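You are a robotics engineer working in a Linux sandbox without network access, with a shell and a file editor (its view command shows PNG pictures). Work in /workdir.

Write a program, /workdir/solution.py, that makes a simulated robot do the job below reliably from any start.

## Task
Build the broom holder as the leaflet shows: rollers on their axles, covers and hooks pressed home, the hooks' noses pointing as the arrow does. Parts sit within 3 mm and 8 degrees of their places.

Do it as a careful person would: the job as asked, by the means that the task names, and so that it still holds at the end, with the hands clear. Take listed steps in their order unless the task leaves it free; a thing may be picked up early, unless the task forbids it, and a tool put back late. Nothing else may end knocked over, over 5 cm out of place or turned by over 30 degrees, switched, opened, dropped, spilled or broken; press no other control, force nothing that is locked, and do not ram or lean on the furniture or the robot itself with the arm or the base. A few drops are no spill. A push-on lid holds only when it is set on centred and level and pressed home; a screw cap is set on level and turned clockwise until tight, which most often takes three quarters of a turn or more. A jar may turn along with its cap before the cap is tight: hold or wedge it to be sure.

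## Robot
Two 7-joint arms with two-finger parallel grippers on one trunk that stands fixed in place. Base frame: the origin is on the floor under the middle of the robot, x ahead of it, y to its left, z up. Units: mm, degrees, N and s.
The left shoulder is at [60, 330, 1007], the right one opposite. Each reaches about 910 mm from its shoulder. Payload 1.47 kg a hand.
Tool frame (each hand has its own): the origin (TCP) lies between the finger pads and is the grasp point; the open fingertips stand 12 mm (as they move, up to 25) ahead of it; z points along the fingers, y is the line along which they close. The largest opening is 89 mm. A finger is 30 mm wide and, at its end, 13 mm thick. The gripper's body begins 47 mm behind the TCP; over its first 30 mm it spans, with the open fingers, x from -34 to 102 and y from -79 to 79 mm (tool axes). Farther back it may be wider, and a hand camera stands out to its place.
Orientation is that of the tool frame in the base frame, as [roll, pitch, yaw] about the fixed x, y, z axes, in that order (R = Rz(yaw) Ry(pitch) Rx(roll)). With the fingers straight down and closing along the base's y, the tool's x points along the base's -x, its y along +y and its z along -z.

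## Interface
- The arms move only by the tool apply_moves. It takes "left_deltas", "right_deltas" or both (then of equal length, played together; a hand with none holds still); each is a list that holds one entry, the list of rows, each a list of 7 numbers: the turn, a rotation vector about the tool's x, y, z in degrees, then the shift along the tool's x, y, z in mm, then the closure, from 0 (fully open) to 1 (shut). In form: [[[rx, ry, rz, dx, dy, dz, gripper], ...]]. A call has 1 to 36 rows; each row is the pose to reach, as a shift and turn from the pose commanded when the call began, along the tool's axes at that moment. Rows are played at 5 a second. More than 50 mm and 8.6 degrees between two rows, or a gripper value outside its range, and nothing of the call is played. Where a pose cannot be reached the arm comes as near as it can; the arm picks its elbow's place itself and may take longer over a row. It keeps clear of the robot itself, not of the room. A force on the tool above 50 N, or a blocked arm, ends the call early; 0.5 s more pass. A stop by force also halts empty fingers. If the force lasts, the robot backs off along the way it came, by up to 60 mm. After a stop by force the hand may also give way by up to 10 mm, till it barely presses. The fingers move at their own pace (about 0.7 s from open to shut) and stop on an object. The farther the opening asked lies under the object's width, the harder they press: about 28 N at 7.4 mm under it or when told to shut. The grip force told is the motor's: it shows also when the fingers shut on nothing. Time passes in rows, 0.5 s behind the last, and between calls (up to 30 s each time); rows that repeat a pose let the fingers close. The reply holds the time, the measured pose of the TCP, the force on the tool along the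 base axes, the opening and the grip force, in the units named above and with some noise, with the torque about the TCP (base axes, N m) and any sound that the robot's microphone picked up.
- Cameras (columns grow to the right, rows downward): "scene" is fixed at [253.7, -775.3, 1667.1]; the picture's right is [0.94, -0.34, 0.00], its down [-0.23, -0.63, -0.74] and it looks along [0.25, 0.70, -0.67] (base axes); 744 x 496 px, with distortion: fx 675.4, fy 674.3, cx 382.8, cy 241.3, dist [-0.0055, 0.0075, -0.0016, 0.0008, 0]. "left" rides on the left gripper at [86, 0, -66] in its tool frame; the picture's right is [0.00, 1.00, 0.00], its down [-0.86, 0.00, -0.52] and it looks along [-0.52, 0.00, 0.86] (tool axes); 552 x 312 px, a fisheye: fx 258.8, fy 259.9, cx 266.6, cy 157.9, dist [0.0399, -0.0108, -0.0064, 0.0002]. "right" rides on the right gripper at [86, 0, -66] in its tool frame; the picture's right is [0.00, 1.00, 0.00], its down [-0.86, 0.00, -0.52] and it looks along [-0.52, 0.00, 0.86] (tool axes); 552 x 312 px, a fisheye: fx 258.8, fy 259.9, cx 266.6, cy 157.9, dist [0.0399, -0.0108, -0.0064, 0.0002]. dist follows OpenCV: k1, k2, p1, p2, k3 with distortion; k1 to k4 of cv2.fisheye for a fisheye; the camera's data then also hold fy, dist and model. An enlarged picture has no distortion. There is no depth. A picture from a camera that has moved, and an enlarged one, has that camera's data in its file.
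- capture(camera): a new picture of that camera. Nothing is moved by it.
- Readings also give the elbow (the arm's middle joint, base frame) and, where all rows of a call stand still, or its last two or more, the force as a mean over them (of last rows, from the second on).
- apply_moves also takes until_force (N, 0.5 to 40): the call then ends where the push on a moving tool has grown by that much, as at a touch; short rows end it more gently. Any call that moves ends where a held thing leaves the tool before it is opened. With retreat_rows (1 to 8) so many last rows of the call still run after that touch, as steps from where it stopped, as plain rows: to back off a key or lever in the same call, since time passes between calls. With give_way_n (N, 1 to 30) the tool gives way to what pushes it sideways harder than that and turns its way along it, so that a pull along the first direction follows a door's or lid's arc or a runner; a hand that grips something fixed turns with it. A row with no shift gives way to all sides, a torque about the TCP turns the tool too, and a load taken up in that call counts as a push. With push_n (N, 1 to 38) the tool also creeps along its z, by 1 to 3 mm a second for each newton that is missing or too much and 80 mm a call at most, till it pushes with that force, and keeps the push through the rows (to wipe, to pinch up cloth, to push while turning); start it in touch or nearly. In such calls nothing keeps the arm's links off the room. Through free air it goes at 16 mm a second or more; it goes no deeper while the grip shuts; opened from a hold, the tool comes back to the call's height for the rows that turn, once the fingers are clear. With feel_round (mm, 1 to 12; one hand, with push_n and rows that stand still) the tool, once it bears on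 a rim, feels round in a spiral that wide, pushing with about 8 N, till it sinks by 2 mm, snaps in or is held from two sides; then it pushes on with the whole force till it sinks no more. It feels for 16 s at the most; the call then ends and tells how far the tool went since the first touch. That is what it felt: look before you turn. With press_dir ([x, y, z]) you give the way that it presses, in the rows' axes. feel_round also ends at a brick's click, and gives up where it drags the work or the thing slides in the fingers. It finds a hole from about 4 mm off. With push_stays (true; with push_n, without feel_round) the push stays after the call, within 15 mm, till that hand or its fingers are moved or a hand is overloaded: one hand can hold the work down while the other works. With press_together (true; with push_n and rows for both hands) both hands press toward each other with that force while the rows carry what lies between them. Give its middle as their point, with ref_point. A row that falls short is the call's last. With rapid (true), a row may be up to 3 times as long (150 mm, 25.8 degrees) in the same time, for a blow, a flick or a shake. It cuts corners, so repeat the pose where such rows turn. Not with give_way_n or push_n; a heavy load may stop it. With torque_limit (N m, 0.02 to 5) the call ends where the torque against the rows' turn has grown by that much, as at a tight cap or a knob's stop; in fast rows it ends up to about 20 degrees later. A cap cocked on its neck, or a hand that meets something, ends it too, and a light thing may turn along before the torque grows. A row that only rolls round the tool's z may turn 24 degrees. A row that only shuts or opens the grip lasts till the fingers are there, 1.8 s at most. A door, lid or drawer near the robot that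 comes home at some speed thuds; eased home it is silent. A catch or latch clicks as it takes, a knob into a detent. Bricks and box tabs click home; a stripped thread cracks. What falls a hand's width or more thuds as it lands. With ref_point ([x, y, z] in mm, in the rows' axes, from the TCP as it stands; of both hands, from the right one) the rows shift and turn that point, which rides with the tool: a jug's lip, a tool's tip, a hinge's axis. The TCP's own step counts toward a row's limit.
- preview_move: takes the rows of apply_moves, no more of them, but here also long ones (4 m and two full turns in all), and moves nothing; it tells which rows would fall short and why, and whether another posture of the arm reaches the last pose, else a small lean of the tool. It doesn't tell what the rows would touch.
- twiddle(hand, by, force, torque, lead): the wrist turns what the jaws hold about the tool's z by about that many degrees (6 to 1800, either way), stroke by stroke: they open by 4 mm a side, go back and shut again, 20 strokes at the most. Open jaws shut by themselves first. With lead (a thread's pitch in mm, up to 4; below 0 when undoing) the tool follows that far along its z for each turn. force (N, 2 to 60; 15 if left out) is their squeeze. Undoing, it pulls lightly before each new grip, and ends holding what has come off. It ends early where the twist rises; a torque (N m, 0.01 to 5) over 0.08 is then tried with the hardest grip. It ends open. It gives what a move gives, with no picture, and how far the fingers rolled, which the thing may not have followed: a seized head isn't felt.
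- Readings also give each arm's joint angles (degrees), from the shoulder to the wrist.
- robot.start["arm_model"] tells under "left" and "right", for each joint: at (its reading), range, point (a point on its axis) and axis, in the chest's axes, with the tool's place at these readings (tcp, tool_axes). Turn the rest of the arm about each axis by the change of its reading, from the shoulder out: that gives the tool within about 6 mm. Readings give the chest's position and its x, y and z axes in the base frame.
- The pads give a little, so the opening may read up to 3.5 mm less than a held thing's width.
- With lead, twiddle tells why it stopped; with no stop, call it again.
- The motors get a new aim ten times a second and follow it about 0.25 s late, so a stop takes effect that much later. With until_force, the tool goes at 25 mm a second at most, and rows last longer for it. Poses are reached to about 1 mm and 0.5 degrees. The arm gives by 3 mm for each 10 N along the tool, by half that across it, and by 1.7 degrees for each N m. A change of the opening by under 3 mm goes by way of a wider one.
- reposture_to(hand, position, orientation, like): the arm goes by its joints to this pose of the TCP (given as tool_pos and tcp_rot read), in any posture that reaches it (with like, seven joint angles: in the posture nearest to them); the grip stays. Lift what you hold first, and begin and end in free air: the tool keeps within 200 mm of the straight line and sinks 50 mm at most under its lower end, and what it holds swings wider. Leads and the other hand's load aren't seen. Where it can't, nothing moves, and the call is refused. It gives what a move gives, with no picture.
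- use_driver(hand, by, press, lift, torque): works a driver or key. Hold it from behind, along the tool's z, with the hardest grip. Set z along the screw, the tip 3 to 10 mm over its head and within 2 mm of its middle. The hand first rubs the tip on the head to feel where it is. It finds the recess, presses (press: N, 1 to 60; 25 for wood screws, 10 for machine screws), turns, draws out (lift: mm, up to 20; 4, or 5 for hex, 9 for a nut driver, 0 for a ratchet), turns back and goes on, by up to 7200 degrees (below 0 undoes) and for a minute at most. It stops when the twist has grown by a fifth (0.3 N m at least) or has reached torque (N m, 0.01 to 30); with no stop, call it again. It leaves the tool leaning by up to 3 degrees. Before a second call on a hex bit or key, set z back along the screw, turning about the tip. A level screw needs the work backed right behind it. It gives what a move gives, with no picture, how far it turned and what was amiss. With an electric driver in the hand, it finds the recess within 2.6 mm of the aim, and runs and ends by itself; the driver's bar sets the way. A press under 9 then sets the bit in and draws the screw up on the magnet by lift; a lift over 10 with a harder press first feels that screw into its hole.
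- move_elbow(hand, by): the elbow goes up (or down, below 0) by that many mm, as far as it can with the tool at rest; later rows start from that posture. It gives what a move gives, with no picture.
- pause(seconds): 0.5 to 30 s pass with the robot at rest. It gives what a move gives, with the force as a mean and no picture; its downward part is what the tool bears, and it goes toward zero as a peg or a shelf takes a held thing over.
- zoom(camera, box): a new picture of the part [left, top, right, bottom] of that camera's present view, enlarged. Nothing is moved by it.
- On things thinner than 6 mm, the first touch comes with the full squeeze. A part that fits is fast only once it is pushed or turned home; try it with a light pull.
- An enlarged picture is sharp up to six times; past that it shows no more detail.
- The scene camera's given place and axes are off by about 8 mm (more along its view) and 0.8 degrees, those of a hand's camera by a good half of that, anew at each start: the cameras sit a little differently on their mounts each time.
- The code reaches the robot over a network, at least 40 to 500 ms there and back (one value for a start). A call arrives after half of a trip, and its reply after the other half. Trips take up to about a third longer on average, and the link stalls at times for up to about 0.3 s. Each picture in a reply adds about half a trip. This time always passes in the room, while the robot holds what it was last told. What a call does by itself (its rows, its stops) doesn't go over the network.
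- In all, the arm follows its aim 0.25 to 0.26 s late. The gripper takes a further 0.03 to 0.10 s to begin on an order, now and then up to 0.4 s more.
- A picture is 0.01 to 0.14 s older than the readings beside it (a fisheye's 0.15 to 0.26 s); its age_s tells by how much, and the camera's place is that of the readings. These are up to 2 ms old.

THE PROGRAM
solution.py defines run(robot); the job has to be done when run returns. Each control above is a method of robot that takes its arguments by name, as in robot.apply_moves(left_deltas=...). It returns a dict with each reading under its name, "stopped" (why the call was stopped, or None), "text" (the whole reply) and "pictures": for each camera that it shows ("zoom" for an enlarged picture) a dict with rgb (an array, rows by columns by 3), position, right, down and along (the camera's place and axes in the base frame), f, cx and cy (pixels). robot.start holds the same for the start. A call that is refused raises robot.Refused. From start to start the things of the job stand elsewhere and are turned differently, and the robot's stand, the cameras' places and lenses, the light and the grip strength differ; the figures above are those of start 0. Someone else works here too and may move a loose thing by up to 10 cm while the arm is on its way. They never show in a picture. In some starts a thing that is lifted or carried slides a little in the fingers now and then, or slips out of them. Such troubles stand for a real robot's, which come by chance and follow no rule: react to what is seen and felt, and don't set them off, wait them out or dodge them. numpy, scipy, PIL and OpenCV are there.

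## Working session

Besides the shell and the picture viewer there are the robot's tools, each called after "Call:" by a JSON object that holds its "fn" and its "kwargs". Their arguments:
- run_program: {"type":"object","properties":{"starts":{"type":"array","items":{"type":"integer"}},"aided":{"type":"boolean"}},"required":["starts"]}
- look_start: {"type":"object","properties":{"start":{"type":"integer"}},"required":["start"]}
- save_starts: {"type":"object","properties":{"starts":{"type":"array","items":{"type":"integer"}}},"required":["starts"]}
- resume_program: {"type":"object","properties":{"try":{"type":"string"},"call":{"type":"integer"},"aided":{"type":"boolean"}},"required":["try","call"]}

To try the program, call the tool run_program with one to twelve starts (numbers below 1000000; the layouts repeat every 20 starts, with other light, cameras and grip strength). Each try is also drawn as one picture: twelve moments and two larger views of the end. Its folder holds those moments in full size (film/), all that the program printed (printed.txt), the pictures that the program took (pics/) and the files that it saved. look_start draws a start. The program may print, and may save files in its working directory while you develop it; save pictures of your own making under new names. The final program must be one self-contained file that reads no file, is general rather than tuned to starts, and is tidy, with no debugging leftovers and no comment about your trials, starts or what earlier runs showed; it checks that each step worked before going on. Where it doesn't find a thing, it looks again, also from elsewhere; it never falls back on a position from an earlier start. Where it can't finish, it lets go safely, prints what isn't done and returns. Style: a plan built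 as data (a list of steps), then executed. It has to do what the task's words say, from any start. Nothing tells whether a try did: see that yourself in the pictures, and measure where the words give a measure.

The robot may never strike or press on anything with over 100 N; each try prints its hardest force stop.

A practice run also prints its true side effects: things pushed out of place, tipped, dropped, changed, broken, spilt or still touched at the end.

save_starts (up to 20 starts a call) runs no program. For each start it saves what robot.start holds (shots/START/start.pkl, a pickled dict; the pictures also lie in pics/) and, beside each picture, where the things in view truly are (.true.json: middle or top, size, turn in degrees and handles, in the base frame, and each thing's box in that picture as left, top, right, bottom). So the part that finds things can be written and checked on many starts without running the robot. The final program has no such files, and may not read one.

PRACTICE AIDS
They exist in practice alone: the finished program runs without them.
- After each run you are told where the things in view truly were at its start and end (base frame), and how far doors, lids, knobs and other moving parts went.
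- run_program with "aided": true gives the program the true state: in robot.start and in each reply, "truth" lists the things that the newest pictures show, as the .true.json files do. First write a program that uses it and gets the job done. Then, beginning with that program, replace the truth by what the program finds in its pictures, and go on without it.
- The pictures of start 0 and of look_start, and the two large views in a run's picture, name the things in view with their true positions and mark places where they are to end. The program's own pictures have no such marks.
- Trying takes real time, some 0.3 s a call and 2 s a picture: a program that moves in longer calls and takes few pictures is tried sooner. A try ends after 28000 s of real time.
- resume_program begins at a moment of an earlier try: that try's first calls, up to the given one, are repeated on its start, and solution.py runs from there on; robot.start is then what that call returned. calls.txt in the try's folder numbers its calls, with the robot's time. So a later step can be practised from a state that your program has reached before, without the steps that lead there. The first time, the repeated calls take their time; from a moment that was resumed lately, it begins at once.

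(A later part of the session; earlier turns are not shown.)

Call:
{"fn": "run_program", "kwargs": {"starts": [1,2,4,8,9,12,15,16], "aided": true}}

```text
start 1: the program ran to its end; ended at 999 s after 410 calls; force stops 0; side effects: none; picture: runs/012_start1/film.png
truly, at the start (base frame, mm): orange roller middle [738.0, 372.0, 773.0], turned -179.0 degrees; orange roller middle [722.0, 286.0, 773.0], turned -119.0 degrees; green roller cover middle [533.0, 287.0, 763.0], turned -68.0 degrees; green roller cover middle [558.0, 417.0, 756.0], turned 146.0 degrees; green hook middle [558.0, -197.0, 769.0], turned 34.0 degrees; green hook middle [614.0, -31.0, 769.0], turned 88.0 degrees; green hook middle [719.0, -315.0, 769.0], turned -123.0 degrees; holder kit board middle [645.0, 20.0, 763.0], turned -90.0 degrees; holder rail middle [690.0, 20.0, 778.0], turned -90.0 degrees
truly, at the end (base frame, mm): orange roller middle [698.0, 75.0, 781.0], turned 102.0 degrees; orange roller middle [698.0, -57.0, 781.0], turned -102.0 degrees; green roller cover middle [699.0, -67.0, 794.0], turned -90.0 degrees; green roller cover middle [698.0, 65.0, 794.0], turned -89.0 degrees; green hook middle [672.0, 21.0, 796.0], turned -88.0 degrees; green hook middle [671.0, 144.0, 796.0], turned -91.0 degrees; green hook middle [672.0, -103.0, 796.0], turned -88.0 degrees; bell foot middle [782.0, 471.0, 781.0], turned -91.0 degrees
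the left cover pressed home: the fingers do not close on the part as they should

start 2: the program ran to its end; ended at 821 s after 339 calls; force stops 0; side effects: none; picture: runs/012_start2/film.png
truly, at the start (base frame, mm): orange roller middle [623.0, 295.0, 773.0], turned 72.0 degrees; orange roller middle [771.0, 260.0, 766.0], turned -103.0 degrees; green roller cover middle [538.0, 464.0, 768.0], turned -148.0 degrees; green roller cover middle [792.0, 353.0, 765.0], turned -55.0 degrees; green hook middle [536.0, 98.0, 769.0], turned -132.0 degrees; green hook middle [738.0, -175.0, 769.0], turned -29.0 degrees; green hook middle [613.0, -67.0, 769.0], turned -133.0 degrees
truly, at the end (base frame, mm): orange roller middle [697.0, 173.0, 781.0], turned 5.0 degrees; orange roller middle [699.0, 41.0, 781.0], turned -179.0 degrees; green roller cover middle [698.0, 164.0, 794.0], turned -89.0 degrees; green roller cover middle [699.0, 32.0, 794.0], turned -90.0 degrees; green hook middle [670.0, 243.0, 797.0], turned -91.0 degrees; green hook middle [674.0, -6.0, 797.0], turned -89.0 degrees; green hook middle [671.0, 119.0, 797.0], turned -90.0 degrees

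start 4: the program ran to its end; ended at 1245 s after 549 calls; force stops 0; side effects: none; picture: runs/012_start4/film.png
truly, at the start (base frame, mm): orange roller middle [560.0, 335.0, 773.0], turned -158.0 degrees; orange roller middle [559.0, -2.0, 773.0], turned 39.0 degrees; green roller cover middle [683.0, 253.0, 773.0], turned -94.0 degrees; green roller cover middle [525.0, 107.0, 768.0], turned 90.0 degrees; green hook middle [584.0, -361.0, 769.0], turned -43.0 degrees; green hook middle [672.0, -335.0, 769.0], turned 146.0 degrees; green hook middle [526.0, -105.0, 769.0], turned 64.0 degrees; holder kit board middle [595.0, -30.0, 763.0], turned -90.0 degrees; white post middle [735.0, 310.0, 759.0], turned -178.0 degrees; holder rail middle [640.0, -30.0, 778.0], turned -90.0 degrees; bell foot middle [732.0, 421.0, 781.0], turned -91.0 degrees
truly, at the end (base frame, mm): orange roller middle [648.0, 25.0, 781.0], turned -118.0 degrees; orange roller middle [647.0, -107.0, 781.0], turned 134.0 degrees; green roller cover middle [648.0, 15.0, 795.0], turned -91.0 degrees; green roller cover middle [647.0, -117.0, 795.0], turned -91.0 degrees; green hook middle [620.0, -155.0, 797.0], turned -91.0 degrees; green hook middle [622.0, -29.0, 797.0], turned -90.0 degrees; green hook middle [623.0, 95.0, 797.0], turned -90.0 degrees; bell foot middle [732.0, 421.0, 781.0], turned -91.0 degrees; white post middle [735.0, 310.0, 759.0], turned -178.0 degrees
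the middle hook pressed home: the part is not in the fingers
the right hook pressed home: the part does not sit as it should

start 8: the program ran to its end; ended at 1031 s after 455 calls; force stops 0; side effects: none; picture: runs/012_start8/film.png
truly, at the start (base frame, mm): orange roller middle [541.0, 154.0, 773.0], turned 71.0 degrees; orange roller middle [726.0, 109.0, 762.0], turned -86.0 degrees; green roller cover middle [571.0, 366.0, 757.0], turned -46.0 degrees; green roller cover middle [487.0, 343.0, 763.0], turned 7.0 degrees; green hook middle [680.0, -275.0, 769.0], turned 89.0 degrees; green hook middle [557.0, -429.0, 757.0], turned -99.0 degrees; green hook middle [478.0, -96.0, 765.0], turned 0.0 degrees; holder kit board middle [595.0, -30.0, 763.0], turned -90.0 degrees; holder rail middle [640.0, -30.0, 778.0], turned -90.0 degrees; white post middle [735.0, 310.0, 759.0], turned -178.0 degrees
truly, at the end (base frame, mm): orange roller middle [648.0, 25.0, 781.0], turned 56.0 degrees; orange roller middle [649.0, -107.0, 781.0], turned 132.0 degrees; green roller cover middle [650.0, -117.0, 795.0], turned -90.0 degrees; green roller cover middle [648.0, 15.0, 795.0], turned -90.0 degrees; green hook middle [622.0, -30.0, 797.0], turned -90.0 degrees; green hook middle [623.0, -154.0, 796.0], turned -90.0 degrees; green hook middle [621.0, 94.0, 796.0], turned -90.0 degrees; bell foot middle [732.0, 421.0, 781.0], turned -91.0 degrees; white post middle [735.0, 310.0, 759.0], turned -178.0 degrees

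start 9: the program ran to its end; ended at 1302 s after 493 calls; force stops 0; side effects: none; picture: runs/012_start9/film.png
truly, at the start (base frame, mm): orange roller middle [636.0, 247.0, 773.0], turned -109.0 degrees; orange roller middle [639.0, 356.0, 766.0], turned -61.0 degrees; green roller cover middle [634.0, 91.0, 768.0], turned 172.0 degrees; green roller cover middle [583.0, -52.0, 764.0], turned -82.0 degrees; green hook middle [657.0, -100.0, 769.0], turned -177.0 degrees; green hook middle [779.0, -417.0, 761.0], turned -19.0 degrees; green hook middle [665.0, -402.0, 768.0], turned 23.0 degrees; holder kit board middle [695.0, -30.0, 763.0], turned -90.0 degrees; holder rail middle [740.0, -30.0, 778.0], turned -90.0 degrees
truly, at the end (base frame, mm): orange roller middle [747.0, -107.0, 781.0], turned -54.0 degrees; orange roller middle [747.0, 25.0, 781.0], turned 154.0 degrees; green roller cover middle [747.0, 15.0, 795.0], turned -90.0 degrees; green roller cover middle [747.0, -117.0, 794.0], turned -90.0 degrees; green hook middle [721.0, 95.0, 797.0], turned -92.0 degrees; green hook middle [720.0, -153.0, 796.0], turned -91.0 degrees; green hook middle [720.0, -29.0, 796.0], turned -88.0 degrees
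the right cover pressed home: the part is no longer where it was
the right cover pressed home: the fingers do not close on the part as they should

start 12: the program ran to its end; ended at 970 s after 399 calls; force stops 0; side effects: none; picture: runs/012_start12/film.png
truly, at the start (base frame, mm): orange roller middle [634.0, 243.0, 773.0], turned 87.0 degrees; orange roller middle [630.0, 347.0, 773.0], turned 171.0 degrees; green roller cover middle [745.0, 453.0, 761.0], turned 46.0 degrees; green roller cover middle [779.0, 189.0, 761.0], turned 35.0 degrees; green hook middle [579.0, -245.0, 769.0], turned -157.0 degrees; green hook middle [633.0, -309.0, 774.0], turned -29.0 degrees; green hook middle [618.0, 10.0, 771.0], turned 11.0 degrees; holder kit board middle [645.0, 70.0, 763.0], turned -90.0 degrees; holder rail middle [690.0, 70.0, 778.0], turned -90.0 degrees
truly, at the end (base frame, mm): orange roller middle [699.0, -7.0, 781.0], turned -101.0 degrees; orange roller middle [699.0, 125.0, 781.0], turned -92.0 degrees; green roller cover middle [699.0, 115.0, 794.0], turned -90.0 degrees; green roller cover middle [699.0, -17.0, 795.0], turned -89.0 degrees; green hook middle [672.0, 194.0, 797.0], turned -91.0 degrees; green hook middle [674.0, -53.0, 796.0], turned -91.0 degrees; green hook middle [673.0, 70.0, 797.0], turned -90.0 degrees
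the left roller on its axle: the part does not sit as it should
the right roller on its axle: the part does not sit as it should

start 15: the program ran to its end; ended at 1208 s after 450 calls; force stops 0; side effects: none; picture: runs/012_start15/film.png
truly, at the start (base frame, mm): orange roller middle [663.0, -40.0, 773.0], turned -166.0 degrees; orange roller middle [635.0, 257.0, 773.0], turned 46.0 degrees; green roller cover middle [592.0, 325.0, 766.0], turned -95.0 degrees; green roller cover middle [609.0, 24.0, 768.0], turned -167.0 degrees; green hook middle [778.0, -347.0, 768.0], turned -87.0 degrees; green hook middle [672.0, -244.0, 769.0], turned -49.0 degrees; green hook middle [662.0, -327.0, 769.0], turned -11.0 degrees; holder kit board middle [695.0, -30.0, 763.0], turned -90.0 degrees; holder rail middle [740.0, -30.0, 778.0], turned -90.0 degrees
truly, at the end (base frame, mm): orange roller middle [747.0, -109.0, 781.0], turned -71.0 degrees; orange roller middle [747.0, 23.0, 781.0], turned 55.0 degrees; green roller cover middle [747.0, 13.0, 794.0], turned -91.0 degrees; green roller cover middle [747.0, -119.0, 795.0], turned -90.0 degrees; green hook middle [720.0, -155.0, 796.0], turned -89.0 degrees; green hook middle [720.0, 93.0, 797.0], turned -91.0 degrees; green hook middle [720.0, -31.0, 796.0], turned -91.0 degrees
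finding the rail: the two cameras disagree
the left roller on its axle: the part is no longer where it was

start 16: the program ran to its end; ended at 18 s after 11 calls; force stops 0; side effects: none; picture: runs/012_start16/film.png
truly, at the start (base frame, mm): orange roller middle [506.0, 319.0, 762.0], turned -173.0 degrees; orange roller middle [443.0, -173.0, 773.0], turned 36.0 degrees; green roller cover middle [457.0, 62.0, 768.0], turned 143.0 degrees; green roller cover middle [470.0, 180.0, 768.0], turned 172.0 degrees; green hook middle [482.0, -340.0, 769.0], turned -52.0 degrees; green hook middle [612.0, -323.0, 769.0], turned -126.0 degrees; green hook middle [531.0, -442.0, 769.0], turned 90.0 degrees; holder kit board middle [545.0, -80.0, 763.0], turned -90.0 degrees; holder rail middle [590.0, -80.0, 778.0], turned -90.0 degrees; holder leaflet middle [819.0, -268.0, 883.0], turned -88.0 degrees; white post middle [685.0, 260.0, 759.0], turned -178.0 degrees; cream foot middle [785.0, 138.0, 762.0], turned -28.0 degrees; cream foot middle [791.0, 100.0, 762.0], turned -69.0 degrees; bell foot middle [682.0, 371.0, 781.0], turned -91.0 degrees; front white basket middle [825.0, 132.0, 777.0], turned -93.0 degrees
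truly, at the end (base frame, mm): orange roller middle [506.0, 319.0, 762.0], turned -173.0 degrees; orange roller middle [443.0, -173.0, 773.0], turned 36.0 degrees; green roller cover middle [457.0, 62.0, 768.0], turned 143.0 degrees; green roller cover middle [470.0, 180.0, 768.0], turned 172.0 degrees; green hook middle [482.0, -340.0, 769.0], turned -52.0 degrees; green hook middle [612.0, -323.0, 769.0], turned -126.0 degrees; green hook middle [531.0, -442.0, 769.0], turned 90.0 degrees; bell foot middle [682.0, 371.0, 781.0], turned -91.0 degrees; white post middle [685.0, 260.0, 759.0], turned -178.0 degrees; bell foot middle [687.0, 656.0, 781.0], turned -91.0 degrees; holder rail middle [590.0, -80.0, 778.0], turned -90.0 degrees; holder leaflet middle [819.0, -268.0, 883.0], turned -88.0 degrees; holder kit board middle [545.0, -80.0, 763.0], turned -90.0 degrees; footed beige basket middle [771.0, 512.0, 792.0], turned -91.0 degrees
finding the rail: the right hand does not get through
finding the rail: the right hand does not get through
finding the rail: the right hand does not get through
finding the rail: the right hand does not get through
not done: the left roller on its axle
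not done: the right roller on its axle
not done: the left cover pressed home
not done: the right cover pressed home
not done: the left hook pressed home
not done: the middle hook pressed home
not done: the right hook pressed home
```

```bash
cd /workdir; cut -c1-420 runs/012_start16/log.txt; for s in 1 2 4 8 9 12 15; do echo "== $s"; grep "^# rough\|^# rail\|VmHWM\|fell short\|SETBACK" runs/012_start$s/log.txt | cut -c1-150; done
```

```text
1 2s apply l 28  p [391.1, 450.5, 986.7] F [0.0, 0.6, -0.1] w 88.9 q [-18, -35, -5, 149, 4, 52, -24]
2 4s apply r 28  p [519.9, -271.9, 1024.5] F [0.5, -0.1, -0.2] w 89.0 q [128, -96, -46, 117, -88, 125, -176] right hand out of reach, approached as far as the arm can: row 9 (row 9: joint 7 at its end (1 is at the shoulder); short by 8.0 mm and 7.0 degrees)
# travel fell short right 200.88 None 370.06
3 5s apply r 20  p [519.7, -272.0, 1024.7] F [-0.1, 0.4, -1.0] w 89.0 q [128, -96, -46, 117, -88, 125, -175] right hand out of reach, approached as far as the arm can: row 1 (row 1: joint 7 at its end (1 is at the shoulder); short by 10.0 mm and 7.0 degrees)
# travel fell short right 206.72 None 451.16
4 6s apply r 20  p [519.7, -272.0, 1024.7] F [-0.2, 0.8, -0.3] w 89.0 q [128, -96, -46, 117, -88, 125, -175] right hand out of reach, approached as far as the arm can: row 1 (row 1: joint 7 at its end (1 is at the shoulder); short by 16.0 mm and 7.0 degrees)
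# travel fell short right 310.0 None 254.32
5 7s apply r 20  p [519.7, -272.0, 1024.7] F [0.6, -0.2, 0.4] w 89.0 q [128, -96, -46, 117, -88, 125, -175] right hand out of reach, approached as far as the arm can: row 1 (row 1: joint 7 at its end (1 is at the shoulder); short by 13.0 mm and 7.0 degrees)
# travel fell short right 264.85 None 297.78
6 8s apply r 6  p [516.3, -272.2, 1074.0] F [-0.5, -0.1, 0.6] w 89.0 q [132, -90, -42, 110, -84, 129, -175]
7 8s apply r 20  p [515.5, -272.9, 1073.7] F [-0.1, -0.3, -0.1] w 89.0 q [137, -95, -37, 110, -90, 136, -175] right hand out of reach, approached as far as the arm can: row 1 (row 1: joint 7 at its end (1 is at the shoulder); short by 12.0 mm and 7.0 degrees)
# travel fell short right 264.88 None 437.74
8 9s apply r 6  p [511.7, -272.6, 1113.9] F [-0.3, 0.6, -0.1] w 89.0 q [144, -92, -30, 104, -92, 143, -175] right hand out of reach, approached as far as the arm can: row 4 (row 4: joint 7 at its end (1 is at the shoulder); short by 10.0 mm and 0.0 degrees)
9 10s apply r 20  p [511.7, -272.7, 1113.7] F [1.1, 0.8, -0.2] w 89.0 q [144, -92, -30, 104, -92, 143, -175] right hand out of reach, approached as far as the arm can: row 1 (row 1: joint 7 at its end (1 is at the shoulder); short by 14.0 mm and 7.0 degrees)
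# travel fell short right 279.0 None 437.79
10 10s apply r 6  p [509.7, -273.2, 1136.8] F [-0.5, 0.6, -0.2] w 89.0 q [143, -87, -31, 99, -89, 142, -176] right hand out of reach, approached as far as the arm can: row 3 (row 3: joint 7 at its end (1 is at the shoulder); short by 15.0 mm and 1.0 degrees)
11 11s apply r 20  p [509.7, -273.2, 1136.6] F [-0.3, 0.3, 0.0] w 89.0 q [143, -87, -31, 100, -89, 142, -176] right hand out of reach, approached as far as the arm can: row 1 (row 1: joint 7 at its end (1 is at the shoulder); short by 14.0 mm and 7.0 degrees)
# travel fell short right 289.04 None 437.81
# ['VmHWM:\t  152676 kB\n'] 3.73
== 1
# rough 0.9673547 [688.   16.  757.8   0.    0.    0. ]
# rail [689.7  19.5 761.6   0.   -0.   -0.2] [ 0.  -0.3 -1.3  0.  -0.  -0.1]
# SETBACK the fingers do not close on the part as they should
# ['VmHWM:\t  428776 kB\n'] 168.8
== 2
# rough 0.9747675 [688. 120. 766.   0.   0.   0.]
# rail [689.7 119.3 762.9   0.    0.    0. ] [ 0.2  0.2 -3.1 -0.  -0.  -0.1]
# ['VmHWM:\t  424548 kB\n'] 110.21
== 4
# rough 0.9853047 [644.  -32.  760.8   0.    0.    0. ]
# rail [639.8 -30.5 762.    0.1   0.   -0. ] [ 0.   0.  -0.8 -0.   0.   0. ]
# SETBACK the part is not in the fingers
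# SETBACK the part does not sit as it should
# ['VmHWM:\t  440776 kB\n'] 177.46
== 8
# rough 0.9801312 [636. -32. 770.   0.   0.   0.]
# rail [639.7 -30.6 761.7   0.1  -0.   -0.1] [-0.1  0.3  0.7 -0.  -0.  -0.1]
# ['VmHWM:\t  433504 kB\n'] 168.29
== 9
# rough 0.9490974 [736.  -34.  766.7   0.    0.    0. ]
# rail [739.7 -30.6 762.4   0.1  -0.    0.3] [ 0.6 -0.5 -1.2  0.  -0.  -0.6]
# SETBACK the part is no longer where it was
# SETBACK the fingers do not close on the part as they should
# ['VmHWM:\t  423388 kB\n'] 222.12
== 12
# rough 0.96851087 [688.   70.  764.8   0.    0.    0. ]
# rail [690.   69.6 759.7   0.1   0.   -0.3] [-0.5 -0.6  3.5 -0.1 -0.   0.5]
# SETBACK the part does not sit as it should
# SETBACK the part does not sit as it should
# ['VmHWM:\t  427968 kB\n'] 119.55
== 15
# rough 0.8478104 [732.  -36.  762.1   0.    0.    0. ]
# rough 0.8023058 [724.  -28.  771.3   0.    0.    0. ]
# rail [739.7 -30.5 762.    0.   -0.    0.3] [ 0.5  0.5 -3.2  0.   0.   0.1]
# SETBACK the part is no longer where it was
# ['VmHWM:\t  443340 kB\n'] 180.91
```

```bash
cd /workdir && for s in 1 12; do echo "== $s"; grep "^#" runs/012_start$s/log.txt | grep -v "kept\|^# mount\|^# survey" | cut -c1-170; done
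```

```text
== 1
# rough 0.9673547 [688.   16.  757.8   0.    0.    0. ]
# rail [689.7  19.5 761.6   0.   -0.   -0.2] [ 0.  -0.3 -1.3  0.  -0.  -0.1]
# ===== the left roller on its axle
# examine roller [737.4 371.9 776.2] sup 0.98 miss 0.10 at [738.1 371.8 773.4] tilt 179 | err [ 0.1 -0.2  0.4] true tilt 0
# route 3.7 l:9  seat lean 15/15 z 782
# take sup 0.94 miss 0.16 at [738.1 372.  773.4] tilt 1 moved 0.18
# gripped 26.3 26
# load 3 sup 0.88 miss 0.21 at [697.2  75.  813.1] tilt 2 change [-1.6 -0.1  1.3 -1.2  2.1  0.9] | err [ 0.2  1.  -1.9] true tilt 0
# put_in [ 0.4  0.2 10.6]
# seat sup 0.93 miss 0.18 at [698.1  73.1 781.7] tilt 1 [ 0.2  0.2  1.1  0.2  0.9 -2.3] | err [0.1 0.1 0.7] true tilt 0
# ===== the right roller on its axle
# examine roller [722.5 286.7 775.7] sup 0.87 miss 0.24 at [722.4 286.3 772.4] tilt 179 | err [ 0.4  0.3 -0.6] true tilt 0
# route 6.8 l:10  seat lean 31/30 z 782
# take sup 0.96 miss 0.12 at [722.5 286.6 772.5] tilt 1 moved 0.36
# gripped 26.9 26
# load 3 sup 0.85 miss 0.26 at [697.8 -60.2 815.3] tilt 3 change [-0.  -0.1  0.1 -0.3 -2.5  2. ] | err [-0.2 -0.2 -0.7] true tilt 1
# put_in [-0.1 -0.2  9.8]
# seat sup 0.90 miss 0.21 at [697.4 -59.5 781.4] tilt 3 [ 0.1 -1.   0.8 -2.7 -0.9  3.2] | err [-0.6 -0.5  0.4] true tilt 0
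# ===== the left cover pressed home
# examine cover [561.9 428.3 760.2] sup 0.76 miss 0.28 at [558.6 416.4 756.8] tilt 17 | err [ 0.6 -0.6  0.8] true tilt 17
# route 22.4 l:w54  FETCH lean 12
# take sup 0.83 miss 0.27 at [558.5 417.  757.1] tilt 17 moved 0.74
# gripped 55.4 54
# examine cover [528.7 291.  764.2] sup 0.76 miss 0.33 at [533.4 286.1 763.2] tilt 30 | err [ 0.4 -0.9  0.2] true tilt 29
# route 22.1 l:w42  FETCH lean 19
# take sup 0.92 miss 0.18 at [533.3 286.6 763.6] tilt 29 moved 0.86
# gripped 47.1 42
# SETBACK the fingers do not close on the part as they should
# seat sup 0.00 miss 0.43 at [697.8  63.9 795.2] tilt 0 [ 0.  0.  1. -0. -0.  0.] | err [ 104.8 -158.1   27.2] true tilt 17
# examine cover [593.  223.4 776.8] sup 0.85 miss 0.26 at [592.8 221.8 768.4] tilt 16 | err [-0.2 -0.2  0.4] true tilt 17
# route 2.6 l:11  seat lean 28/12 z 794
# take sup 0.89 miss 0.19 at [592.5 221.9 768.6] tilt 16 moved 0.39
# gripped 46.0 46
# load 3 sup 0.82 miss 0.28 at [698.8  63.7 814.3] tilt 1 change [ 0.1  0.7 -0.   0.6 -1.2 -0.2] | err [ 0.8 -0.3  0.3] true tilt 1
# put_in [ 0.4 -0.4  6.5]
# felt 1 [-0.1 -0.6  0.5]
# seat sup 0.86 miss 0.24 at [697.2  63.1 794.8] tilt 1 [-0.4 -0.9  0.8 -1.2  0.1  0.9] | err [ 0.2 -0.9 -0.2] true tilt 0
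# ===== the right cover pressed home
# examine cover [ 723.7 -314.8  770.8] sup 0.30 miss 0.42 at [ 712.3 -306.1  779.4] tilt 47 | err [  15.3 -370.1  -15.6] true tilt 0
# examine cover [ 724.3 -314.7  771.3] sup 0.28 miss 0.47 at [ 712.9 -310.3  774.3] tilt 178 | err [  15.9 -374.3  -20.7] true tilt 0
# route None
# examine cover [528.4 294.8 764.3] sup 0.81 miss 0.25 at [534.5 287.5 762.9] tilt 29 | err [ 0.5 -0.5 -0.1] true tilt 29
# route 22.4 l:w42  FETCH lean 0
# take sup 0.91 miss 0.18 at [534.2 287.8 762.8] tilt 29 moved 0.42
# gripped 42.9 42
# examine cover [590.5  65.  775.2] sup 0.88 miss 0.23 at [591.5  65.1 768.4] tilt 17 | err [-0.5  0.1  0.4] true tilt 17
# route 2.4 r:9  seat lean 8/25 z 797
# take sup 0.96 miss 0.14 at [591.8  64.8 768. ] tilt 17 moved 0.54
# gripped 46.1 46
# load 3 sup 0.79 miss 0.21 at [695.3 -69.4 814.7] tilt 2 change [-0.2 -0.8 -0.8 -1.5 -1.4 -0.1] | err [-0.7 -0.4 -0.3] true tilt 2
# put_in [0.6 0.4 6.1]
# felt 1 [-0.8  1.  -0.7]
# seat sup 0.83 miss 0.26 at [697.5 -67.3 794.4] tilt 1 [ 0.1  0.8  0.4 -0.8 -0.7 -0. ] | err [ 0.5 -0.3  0.4] true tilt 1
# ===== the left hook pressed home
# examine hook [609.3 -34.8 770. ] sup 0.81 miss 0.30 at [614.  -31.7 768.7] tilt 91 | err [-0.  -0.7 -0.3] true tilt 92
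# route 8.0 l:89 HAND r:24 seat lean 2/40 z 772
# take sup 0.96 miss 0.13 at [613.7 -31.3 768.9] tilt 91 moved 0.52
# gripped 13.9 14
# load 3 sup 0.82 miss 0.30 at [619.4  10.1 846.2] tilt 58 change [-0.7 -0.1  0.6  0.5 -0.   0.8] | err [ 0.4  0.1 -0.8] true tilt 59
# take sup 0.96 miss 0.13 at [619.1  10.5 846.9] tilt 58 moved 0.94
# gripped 12.5 12
# load 3 sup 0.80 miss 0.27 at [669.3 143.7 818.9] tilt 2 change [-0.2 -0.2 -0.7 -0.3 -1.2 -1.1] | err [-0.7 -0.3 -0.1] true tilt 1
# put_in [ 0.1 -0.1  5.9]
# felt 1 [-0.3  1.  -0.3]
# seat sup 0.89 miss 0.20 at [669.6 144.2 796.2] tilt 0 [-1.3  1.   0.2  0.1 -0.1 -1.3] | err [-0.4  0.2  0.2] true tilt 0
# ===== the middle hook pressed home
# examine hook [ 553.5 -192.7  769.1] sup 0.82 miss 0.24 at [ 557.5 -197.3  769.6] tilt 92 | err [-0.5 -0.3  0.6] true tilt 92
# route 6.5 r:64 HAND l:5 seat lean 2/28 z 772
# take sup 0.94 miss 0.15 at [ 557.4 -196.7  769.4] tilt 92 moved 0.68
# gripped 14.1 14
# load 3 sup 0.80 miss 0.32 at [618.4  10.5 846.3] tilt 35 change [ 0.2 -0.3 -0.3 -2.   0.4 -0.4] | err [ 0.4 -0.5  0.3] true tilt 34
# take sup 0.88 miss 0.24 at [618.3  11.  846. ] tilt 35 moved 0.62
# gripped 12.4 12
# load 3 sup 0.82 miss 0.19 at [670.3  18.4 817.5] tilt 1 change [-0.1 -0.6 -0.2  0.6 -0.5  1.2] | err [-0.7 -0.6 -0.5] true tilt 1
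# put_in [0.2 0.6 5.8]
# felt 1 [1.7 0.8 0.4]
# seat sup 0.84 miss 0.29 at [671.5  20.7 796.5] tilt 2 [0.4 1.4 0.7 1.4 1.1 3.7] | err [-0.5 -0.3  0.5] true tilt 1
# ===== the right hook pressed home
# examine hook [ 723.8 -314.7  770.6] sup 0.82 miss 0.29 at [ 718.6 -315.2  769.2] tilt 92 | err [-0.4 -0.2  0.2] true tilt 92
# route 8.1 r:79 HAND l:5 seat lean 2/28 z 772
# take sup 0.91 miss 0.16 at [ 718.7 -315.1  769. ] tilt 92 moved 0.32
# gripped 14.2 14
# load 3 sup 0.82 miss 0.28 at [619.8   9.3 847. ] tilt 69 change [ 0.5 -0.4 -0.3 -1.3  0.6  0. ] | err [-0.2 -0.7 -0. ] true tilt 70
# take sup 0.89 miss 0.22 at [619.8   9.9 846.5] tilt 70 moved 0.83
# gripped 12.3 12
# load 3 sup 0.80 miss 0.18 at [ 668.9 -105.3  817.7] tilt 1 change [-0.1 -0.7  0.1  0.  -0.5  2.1] | err [-0.1 -0.3 -0.3] true tilt 0
# put_in [ 1.  -0.8  5.6]
# felt 1 [ 1.9  0.6 -0.1]
# seat sup 0.82 miss 0.20 at [ 672.1 -103.4  796.6] tilt 1 [1.6 0.9 0.8 0.  0.7 2.1] | err [ 0.1 -0.4  0.6] true tilt 1
# ['VmHWM:\t  428776 kB\n'] 168.8
== 12
# rough 0.96851087 [688.   70.  764.8   0.    0.    0. ]
# rail [690.   69.6 759.7   0.1   0.   -0.3] [-0.5 -0.6  3.5 -0.1 -0.   0.5]
# ===== the left roller on its axle
# examine roller [629.1 347.7 774.7] sup 0.74 miss 0.40 at [629.3 347.7 772.9] tilt 178 | err [-0.7  0.7 -0.1] true tilt 0
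# route 3.8 l:13  seat lean 16/15 z 780
# take sup 0.91 miss 0.21 at [629.1 347.3 772.6] tilt 2 moved 0.53
# gripped 25.4 26
# load 3 sup 0.82 miss 0.31 at [697.1 121.3 813.2] tilt 5 change [-0.4  0.7 -0.5  1.4  4.9  0.6] | err [ 0.1 -1.7  0.2] true tilt 1
# put_in [ 1.  -1.  13.1]
# seat sup 0.81 miss 0.30 at [697.9 122.1 781.3] tilt 2 [-0.7 -0.7  2.5  1.   1.7 -4.8] | err [-1.1 -0.9  0.3] true tilt 0
# SETBACK the part does not sit as it should
# seat sup 0.83 miss 0.29 at [698.  122.  780.8] tilt 1 [-0.3 -1.3  2.  -1.   0.1  7.4] | err [-1.  -1.  -0.2] true tilt 0
# ===== the right roller on its axle
# examine roller [633.3 242.8 774.6] sup 0.72 miss 0.40 at [633.2 242.9 773. ] tilt 4 | err [-0.8 -0.1  0. ] true tilt 0
# route 4.1 l:14  seat lean 26/30 z 777
# take sup 0.94 miss 0.17 at [633.8 243.7 773.3] tilt 4 moved 1.03
# gripped 26.6 26
# load 3 sup 0.81 miss 0.30 at [696.7  -8.7 812.1] tilt 1 change [-0.1  0.1  0.4 -0.4 -1.2 -0.8] | err [-0.3 -1.7  0.1] true tilt 4
# put_in [ 0.9 -0.1  9.7]
# seat sup 0.74 miss 0.40 at [698.3  -8.9 781.2] tilt 3 [ 0.2  0.2  2.7  0.5  2.9 -6.9] | err [-0.7 -0.9  0.2] true tilt 0
# SETBACK the part does not sit as it should
# seat sup 0.91 miss 0.17 at [697.9  -8.4 779.8] tilt 1 [ 0.2  0.3  1.3 -1.1  0.7  1.7] | err [-1.1 -0.4 -1.2] true tilt 0
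# ===== the left cover pressed home
# examine cover [743.9 454.4 766.7] sup 0.75 miss 0.36 at [744.5 452.2 762.2] tilt 6 | err [-0.5 -0.8  1.2] true tilt 5
# route 5.5 l:33  seat lean 21/25 z 792
# take sup 0.81 miss 0.31 at [744.9 452.8 762.1] tilt 6 moved 0.86
# gripped 45.9 46
# load 3 sup 0.78 miss 0.32 at [698.9 114.1 812.1] tilt 1 change [-1.   0.5  1.4 -0.4  0.3  1.4] | err [-0.1 -0.9 -0.9] true tilt 0
# put_in [ 0.8 -0.3  7.9]
# felt 1 [ 1.  -1.1  2. ]
# seat sup 0.72 miss 0.33 at [698.4 112.5 793.7] tilt 4 [ 0.3 -1.5  2.1 -3.9  0.3  0.6] | err [-0.6 -1.5 -0.3] true tilt 3
# ===== the right cover pressed home
# examine cover [778.8 190.5 765.3] sup 0.78 miss 0.34 at [778.1 188.7 761.2] tilt 5 | err [-0.9 -0.3  0.2] true tilt 4
# route 4.2 l:45  seat lean 34/38 z 792
# take sup 0.74 miss 0.42 at [778.5 188.8 760.1] tilt 5 moved 1.21
# gripped 45.9 46
# load 3 sup 0.84 miss 0.27 at [698.1 -16.6 808.4] tilt 3 change [-2.6 -0.   1.7 -1.3 -2.3 -1. ] | err [ 0.1  1.4 -3.6] true tilt 1
# put_in [0.1 0.5 3.5]
# felt 1 [-0.6  1.4 -1.8]
# seat sup 0.90 miss 0.20 at [696.5 -17.4 792.9] tilt 3 [-0.9  0.6  1.1 -1.4 -2.3  0.3] | err [-0.5 -0.4 -1.1] true tilt 3
# ===== the left hook pressed home
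# examine hook [612.8  12.4 769.6] sup 0.82 miss 0.30 at [617.    9.1 769.1] tilt 97 | err [-1.  -0.9 -1.9] true tilt 97
# route 11.3 l:74  REST lean 7/2 z 766
# take sup 0.92 miss 0.18 at [616.8   9.2 769.3] tilt 97 moved 0.35
# gripped 14.6 14
# examine hook [ 581.8 -247.1  767.1] sup 0.77 miss 0.33 at [ 578.4 -244.9  767.2] tilt 91 | err [-0.6  0.1 -1.8] true tilt 92
# route 6.6 r:79 HAND l:14 seat lean 1/0 z 770
# take sup 0.94 miss 0.15 at [ 578.2 -245.7  767.4] tilt 91 moved 0.82
# gripped 14.1 14
# load 3 sup 0.84 miss 0.27 at [620.8  32.8 845.7] tilt 56 change [ 0.2 -0.1 -0.6 -0.8 -0.3 -1.5] | err [-0.2 -0.2 -1.3] true tilt 56
# take sup 0.83 miss 0.26 at [620.7  32.6 846.4] tilt 55 moved 0.95
# gripped 12.1 12
# load 3 sup 0.64 miss 0.33 at [671.3 193.9 817.1] tilt 2 change [ 0.7 -0.4  0.3  1.4  0.9 -1.5] | err [ 0.3 -0.1 -0.9] true tilt 1
# put_in [0.6 0.1 6.6]
# felt 1 [-0.5 -0.5  0.9]
# seat sup 0.78 miss 0.28 at [669.4 192.8 796.7] tilt 1 [-2.4 -0.6  2.4  0.3  0.3 -1.2] | err [-1.6 -0.2  0.7] true tilt 1
# take sup 0.93 miss 0.17 at [670.1 192.8 796.1] tilt 1 moved 0.99
# gripped 12.5 12
# pressed 1 [ 4.7 -0.8  0.2] [-8.1, 2.9, 32.8]
# seat sup 0.86 miss 0.26 at [672.6 192.6 795.1] tilt 4 [-0.6 -0.8  1.2  0.5  3.5 -0.3] | err [-1.4 -0.4 -0.9] true tilt 4
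# ===== the middle hook pressed home
# examine hook [592.   -7.1 769.5] sup 0.82 miss 0.31 at [588.  -11.6 768.8] tilt 91 | err [-1.  -0.6 -0.2] true tilt 92
# route 4.9 l:82 HAND r:16 seat lean 16/28 z 770
# take sup 0.83 miss 0.18 at [588.7 -12.1 768.9] tilt 91 moved 0.97
# gripped 13.8 14
# load 3 sup 0.83 miss 0.28 at [620.6  35.8 842.1] tilt 59 change [-0.5 -0.4  1.  -2.   0.3 -1.2] | err [-1.4 -0.2 -0.9] true tilt 60
# take sup 0.96 miss 0.14 at [620.4  36.2 842.8] tilt 59 moved 1.01
# gripped 12.4 12
# load 3 sup 0.78 miss 0.32 at [670.7  68.8 815.8] tilt 1 change [-0.   0.6 -0.2 -1.2 -0.1 -0.3] | err [-0.3 -0.2 -2.2] true tilt 1
# put_in [ 0.5 -0.2  9.2]
# felt 1 [0.7 0.3 0.7]
# seat sup 0.81 miss 0.26 at [670.9  71.2 796.6] tilt 1 [ 0.2  1.5  2.4 -0.2 -0.8 -0.2] | err [-1.1  1.2  0.6] true tilt 0
# take sup 0.91 miss 0.20 at [671.3  70.4 796.2] tilt 1 moved 1.11
# gripped 12.7 12
# pressed 0 [ 7.5 -0.3 -0.1] [-9.1, 6.0, 34.1]
# seat sup 0.90 miss 0.21 at [672.9  70.1 795.2] tilt 4 [0.2 0.5 1.7 0.5 4.  1.3] | err [-1.1  0.1 -0.8] true tilt 5
# ===== the right hook pressed home
# examine hook [ 633.  -311.   773.2] sup 0.83 miss 0.29 at [ 632.5 -308.7  773.3] tilt 1 | err [-0.5  0.3 -0.7] true tilt 0
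# route 0.3 r:15  seat lean 16/15 z 769
# take sup 0.91 miss 0.19 at [ 633.  -309.1  773.3] tilt 1 moved 0.77
# gripped 12.5 12
# load 3 sup 0.61 miss 0.39 at [670.6 -54.2 817. ] tilt 1 change [ 0.4 -0.3 -0.5  0.4 -1.  -0.2] | err [-0.4 -0.2 -1. ] true tilt 1
# put_in [ 0.1 -0.   6.9]
# felt 1 [-0.5  1.3  1.6]
# seat sup 0.74 miss 0.31 at [669.3 -53.3 796.7] tilt 1 [-1.1  0.7  3.  -0.9  0.3 -0.5] | err [-0.7 -0.3 -0.3] true tilt 1
# take sup 0.92 miss 0.21 at [669.6 -52.7 796.4] tilt 1 moved 0.81
# gripped 12.2 12
# pressed 1 [6.4 1.3 0.4] [-9.4, -7.1, 33.2]
# seat sup 0.80 miss 0.27 at [672.9 -54.  795.2] tilt 3 [ 1.3  0.2  1.9 -0.1  3.3  0.8] | err [-1.1 -1.  -0.8] true tilt 4
# ['VmHWM:\t  427968 kB\n'] 119.55
```

```bash
cd /workdir && for s in 4; do echo "== $s"; grep "^#" runs/012_start$s/log.txt | grep -v "^# mount\|^# survey" | sed -n '/left cover/,$p' | grep -v "^# take sup 0.[89]\|^# gripped\|^# kept" | cut -c1-170; done; grep "^# mount" runs/012_*/log.txt | cut -c1-120
```

```text
== 4
# ===== the left cover pressed home
# examine cover [683.3 251.9 778.1] sup 0.89 miss 0.22 at [683.  252.5 773.1] tilt 24 | err [-0.  -0.5  0.1] true tilt 24
# route 4.3 l:128  seat lean 5/28 z 794
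# load 3 sup 0.84 miss 0.28 at [649.   12.6 817.8] tilt 2 change [ 0.3 -0.3  0.4 -1.8 -0.6 -0.2] | err [ 0.   0.6 -0.2] true tilt 1
# put_in [ 0.6 -0.2  5.6]
# seat sup 0.83 miss 0.22 at [648.7  13.2 800.7] tilt 3 [ 0.7 -0.6  5.8  1.5 -2.2 -0.9] | err [-0.3  0.2 -0.3] true tilt 3
# pressed 1 [  2.5  -4.3 -16.7] [-12.3, 4.7, 27.9]
# seat sup 0.92 miss 0.18 at [649.4  13.2 794.5] tilt 1 [ 1.3 -0.7  0.2 -1.4 -0.1 -0.9] | err [0.4 0.2 0.5] true tilt 1
# ===== the right cover pressed home
# examine cover [524.1 106.6 775.4] sup 0.93 miss 0.18 at [524.8 107.  768.4] tilt 17 | err [-0.2 -0.   0.4] true tilt 17
# route 1.6 r:39  seat lean 5/12 z 794
# load 3 sup 0.86 miss 0.21 at [ 647.7 -120.2  817.8] tilt 0 change [ 0.2 -0.5 -0.5 -0.2  0.3 -0. ] | err [ 0.7 -0.2  0.8] true tilt 0
# put_in [1.1 1.2 6.5]
# seat sup 0.86 miss 0.19 at [ 648.3 -117.3  801.1] tilt 1 [ 0.5  0.9  6.6  0.3 -0.7 -0.1] | err [ 0.3 -0.3  0.1] true tilt 1
# pressed 1 [  2.    4.3 -15.8] [-12.6, -2.6, 26.8]
# seat sup 0.96 miss 0.14 at [ 649.5 -116.3  794.4] tilt 2 [ 1.6  1.8  0.6 -2.6 -0.2 -0.5] | err [ 0.5 -0.3  0.4] true tilt 3
# ===== the left hook pressed home
# examine hook [ 520.1 -106.8  770.8] sup 0.89 miss 0.21 at [ 525.8 -105.2  769. ] tilt 91 | err [-0.2 -0.2  0. ] true tilt 92
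# route 4.2 l:79 HAND r:16 seat lean 1/28 z 772
# load 3 sup 0.90 miss 0.20 at [569.2 -16.2 846.8] tilt 59 change [-0.2 -0.   0.7  0.5 -0.1 -0.6] | err [ 0.2 -0.2  0.8] true tilt 59
# load 3 sup 0.67 miss 0.29 at [620.6  94.8 820. ] tilt 1 change [ 0.5 -0.4 -0.1  1.3 -0.2 -0.2] | err [-0.4 -0.2  1. ] true tilt 1
# put_in [0.7 0.4 5.6]
# seat sup 0.82 miss 0.29 at [621.6  93.6 801.6] tilt 1 [ 1.1  0.5  4.9  0.5 -0.9 -0.1] | err [ 0.6 -0.4 -0.4] true tilt 1
# pressed 1 [ 9.   0.1 -3.9] [-6.5, 4.6, 32.5]
# seat sup 0.88 miss 0.22 at [623.8  93.4 796.6] tilt 5 [1.  0.2 0.7 0.6 4.7 0.3] | err [-0.2  0.4 -0.4] true tilt 5
# ===== the middle hook pressed home
# examine hook [ 672.7 -341.   770.2] sup 0.92 miss 0.19 at [ 672.1 -335.2  768.8] tilt 91 | err [ 0.1 -0.2 -0.2] true tilt 92
# route 10.9 r:90  REST lean 14/13 z 769
# SETBACK the part is not in the fingers
# seat sup 0.00 miss 0.00 at [620.8 -30.6 797.3] tilt 0 [-0.  0.  1.  0. -0.  0.] | err [  -3.2 -123.6    0.3] true tilt 5
# examine hook [ 604.3 -170.1  778.2] sup 0.87 miss 0.24 at [ 604.9 -164.5  777. ] tilt 92 | err [-0.1 -0.5 -0. ] true tilt 92
# route 21.7 r:w54  FETCH lean 0
# examine hook [541.4 -35.2 769.1] sup 0.83 miss 0.23 at [545.4 -35.7 769. ] tilt 91 | err [-0.6  0.3 -0. ] true tilt 92
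# route 4.0 l:79 HAND r:15 seat lean 1/15 z 772
# load 3 sup 0.87 miss 0.21 at [572.3 -16.7 848.9] tilt 73 change [ 0.2  0.2 -0.5 -1.1  0.3 -0.1] | err [ 0.3 -0.7  0.9] true tilt 74
# load 3 sup 0.70 miss 0.31 at [620.1 -32.6 818.1] tilt 2 change [-0.6  0.6  0.9 -1.1  1.6  0. ] | err [ 0.1 -0.6 -0.9] true tilt 1
# put_in [-0.1  0.5  4.9]
# seat sup 0.91 miss 0.19 at [620.6 -29.5 801.6] tilt 1 [-0.3  1.4  5.4  0.9  0.3  0.9] | err [-0.4 -0.5 -0.4] true tilt 1
# pressed 1 [ 8.   2.2 -4. ] [-5.4, -5.3, 32.8]
# seat sup 0.93 miss 0.18 at [623.7 -29.2 796.7] tilt 5 [1.1 1.4 1.  0.4 4.5 1.1] | err [-0.3 -0.2 -0.3] true tilt 5
# ===== the right hook pressed home
# examine hook [ 584.4 -356.2  770.9] sup 0.89 miss 0.21 at [ 583.8 -361.   769.1] tilt 91 | err [-0.2 -0.   0.1] true tilt 92
# route 23.2 r:w26  FETCH lean 0
# examine hook [ 539.2 -194.3  769.5] sup 0.93 miss 0.15 at [ 541.  -198.9  769. ] tilt 92 | err [ 0.   0.1 -0. ] true tilt 92
# route 5.5 r:64 HAND l:6 seat lean 2/40 z 772
# load 3 sup 0.83 miss 0.26 at [569.9 -17.4 848.6] tilt 55 change [-0.5  0.1 -0.1  0.4 -0.  -0.9] | err [-0.1 -0.4  0.6] true tilt 55
# load 3 sup 0.77 miss 0.27 at [ 623.  -155.5  817.5] tilt 1 change [ 0.1 -0.1 -0.1  0.1 -0.5  0.8] | err [ 0.  -0.5 -0.5] true tilt 1
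# put_in [-0.1 -0.3  9.1]
# seat sup 0.81 miss 0.24 at [ 621.3 -153.6  806.1] tilt 2 [ 1.3  1.   9.9  0.6 -1.6  2.2] | err [-0.7 -0.6  0.1] true tilt 2
# SETBACK the part does not sit as it should
# seat sup 0.83 miss 0.28 at [ 621.5 -153.4  806. ] tilt 2 [ 1.5  1.2  9.8  0.5 -1.7  2. ] | err [-0.5 -0.4  0. ] true tilt 2
# examine hook [ 614.8 -153.9  795.1] sup 0.85 miss 0.26 at [ 621.4 -153.4  806.1] tilt 2 | err [-0.6 -0.4  0.1] true tilt 2
# route 0.3 r:14  seat lean 2/0 z 772
# load 3 sup 0.67 miss 0.30 at [ 620.6 -152.5  819. ] tilt 1 change [ 0.2 -0.2 -0.4  1.1 -0.1 -2.1] | err [-0.4 -0.5  1. ] true tilt 1
# put_in [-0.2 -0.3  6.1]
# seat sup 0.81 miss 0.24 at [ 620.5 -154.9  801.9] tilt 0 [-0.1  0.   5.8  0.2 -0.2 -2.1] | err [-0.5  0.1 -0.1] true tilt 0
# pressed 1 [ 7.9  0.6 -2.6] [-8.3, -3.9, 33.3]
# seat sup 0.83 miss 0.21 at [ 620.2 -155.   797.3] tilt 4 [-0.9  1.2  1.4  3.6  0.8 -0.6] | err [0.2 0.  0.3] true tilt 4
# ['VmHWM:\t  440776 kB\n'] 177.46
runs/012_start1/log.txt:# mount right [-2.9  0.2 -5.  -0.1  0.2  0. ] 40 [0.1 0.4]
runs/012_start1/log.txt:# mount left [ 3.6  1.4  2.4  0.  -0.1  0.7] 47 [0.2 0.5]
runs/012_start12/log.txt:# mount right [-0.7 -0.9  3.2 -0.1  0.   0.5] 40 [0.3 1. ]
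runs/012_start12/log.txt:# mount left [-0.  -3.4 10.3  0.1  0.1 -0.2] 47 [0.3 0.7]
runs/012_start15/log.txt:# mount right [-1.4 -1.8 -1.1  0.2 -0.4 -0.2] 31 [0.2 0.3]
runs/012_start15/log.txt:# mount left [-4.3  2.8 -4.2 -0.2  0.3 -0.2] 32 [0.2 0.3]
runs/012_start2/log.txt:# mount right [ 0.6  1.1  2.1  0.1  0.4 -0.2] 32 [0.2 0.3]
runs/012_start2/log.txt:# mount left [-3.4  2.4 -5.9 -0.  -0.3 -0.7] 47 [0.2 0.6]
runs/012_start4/log.txt:# mount right [ 0.6  3.8 -2.1 -0.1 -0.1 -0. ] 48 [0.2 0.4]
runs/012_start4/log.txt:# mount left [ 0.3  2.6 -6.4  0.4  0.  -0.1] 47 [0.2 0.4]
runs/012_start8/log.txt:# mount right [-1.7 -0.8  9.6 -0.2  0.1 -0.1] 48 [0.2 0.4]
runs/012_start8/log.txt:# mount left [-0.1  3.4  2.2  0.4 -0.  -0.4] 47 [0.2 0.3]
runs/012_start9/log.txt:# mount right [-2.6 -1.8  2.2 -0.3  0.1 -0.6] 32 [0.2 0.5]
runs/012_start9/log.txt:# mount left [ 1.3  5.9 -0.4 -0.3 -0.1 -0.4] 32 [0.2 0.4]
```

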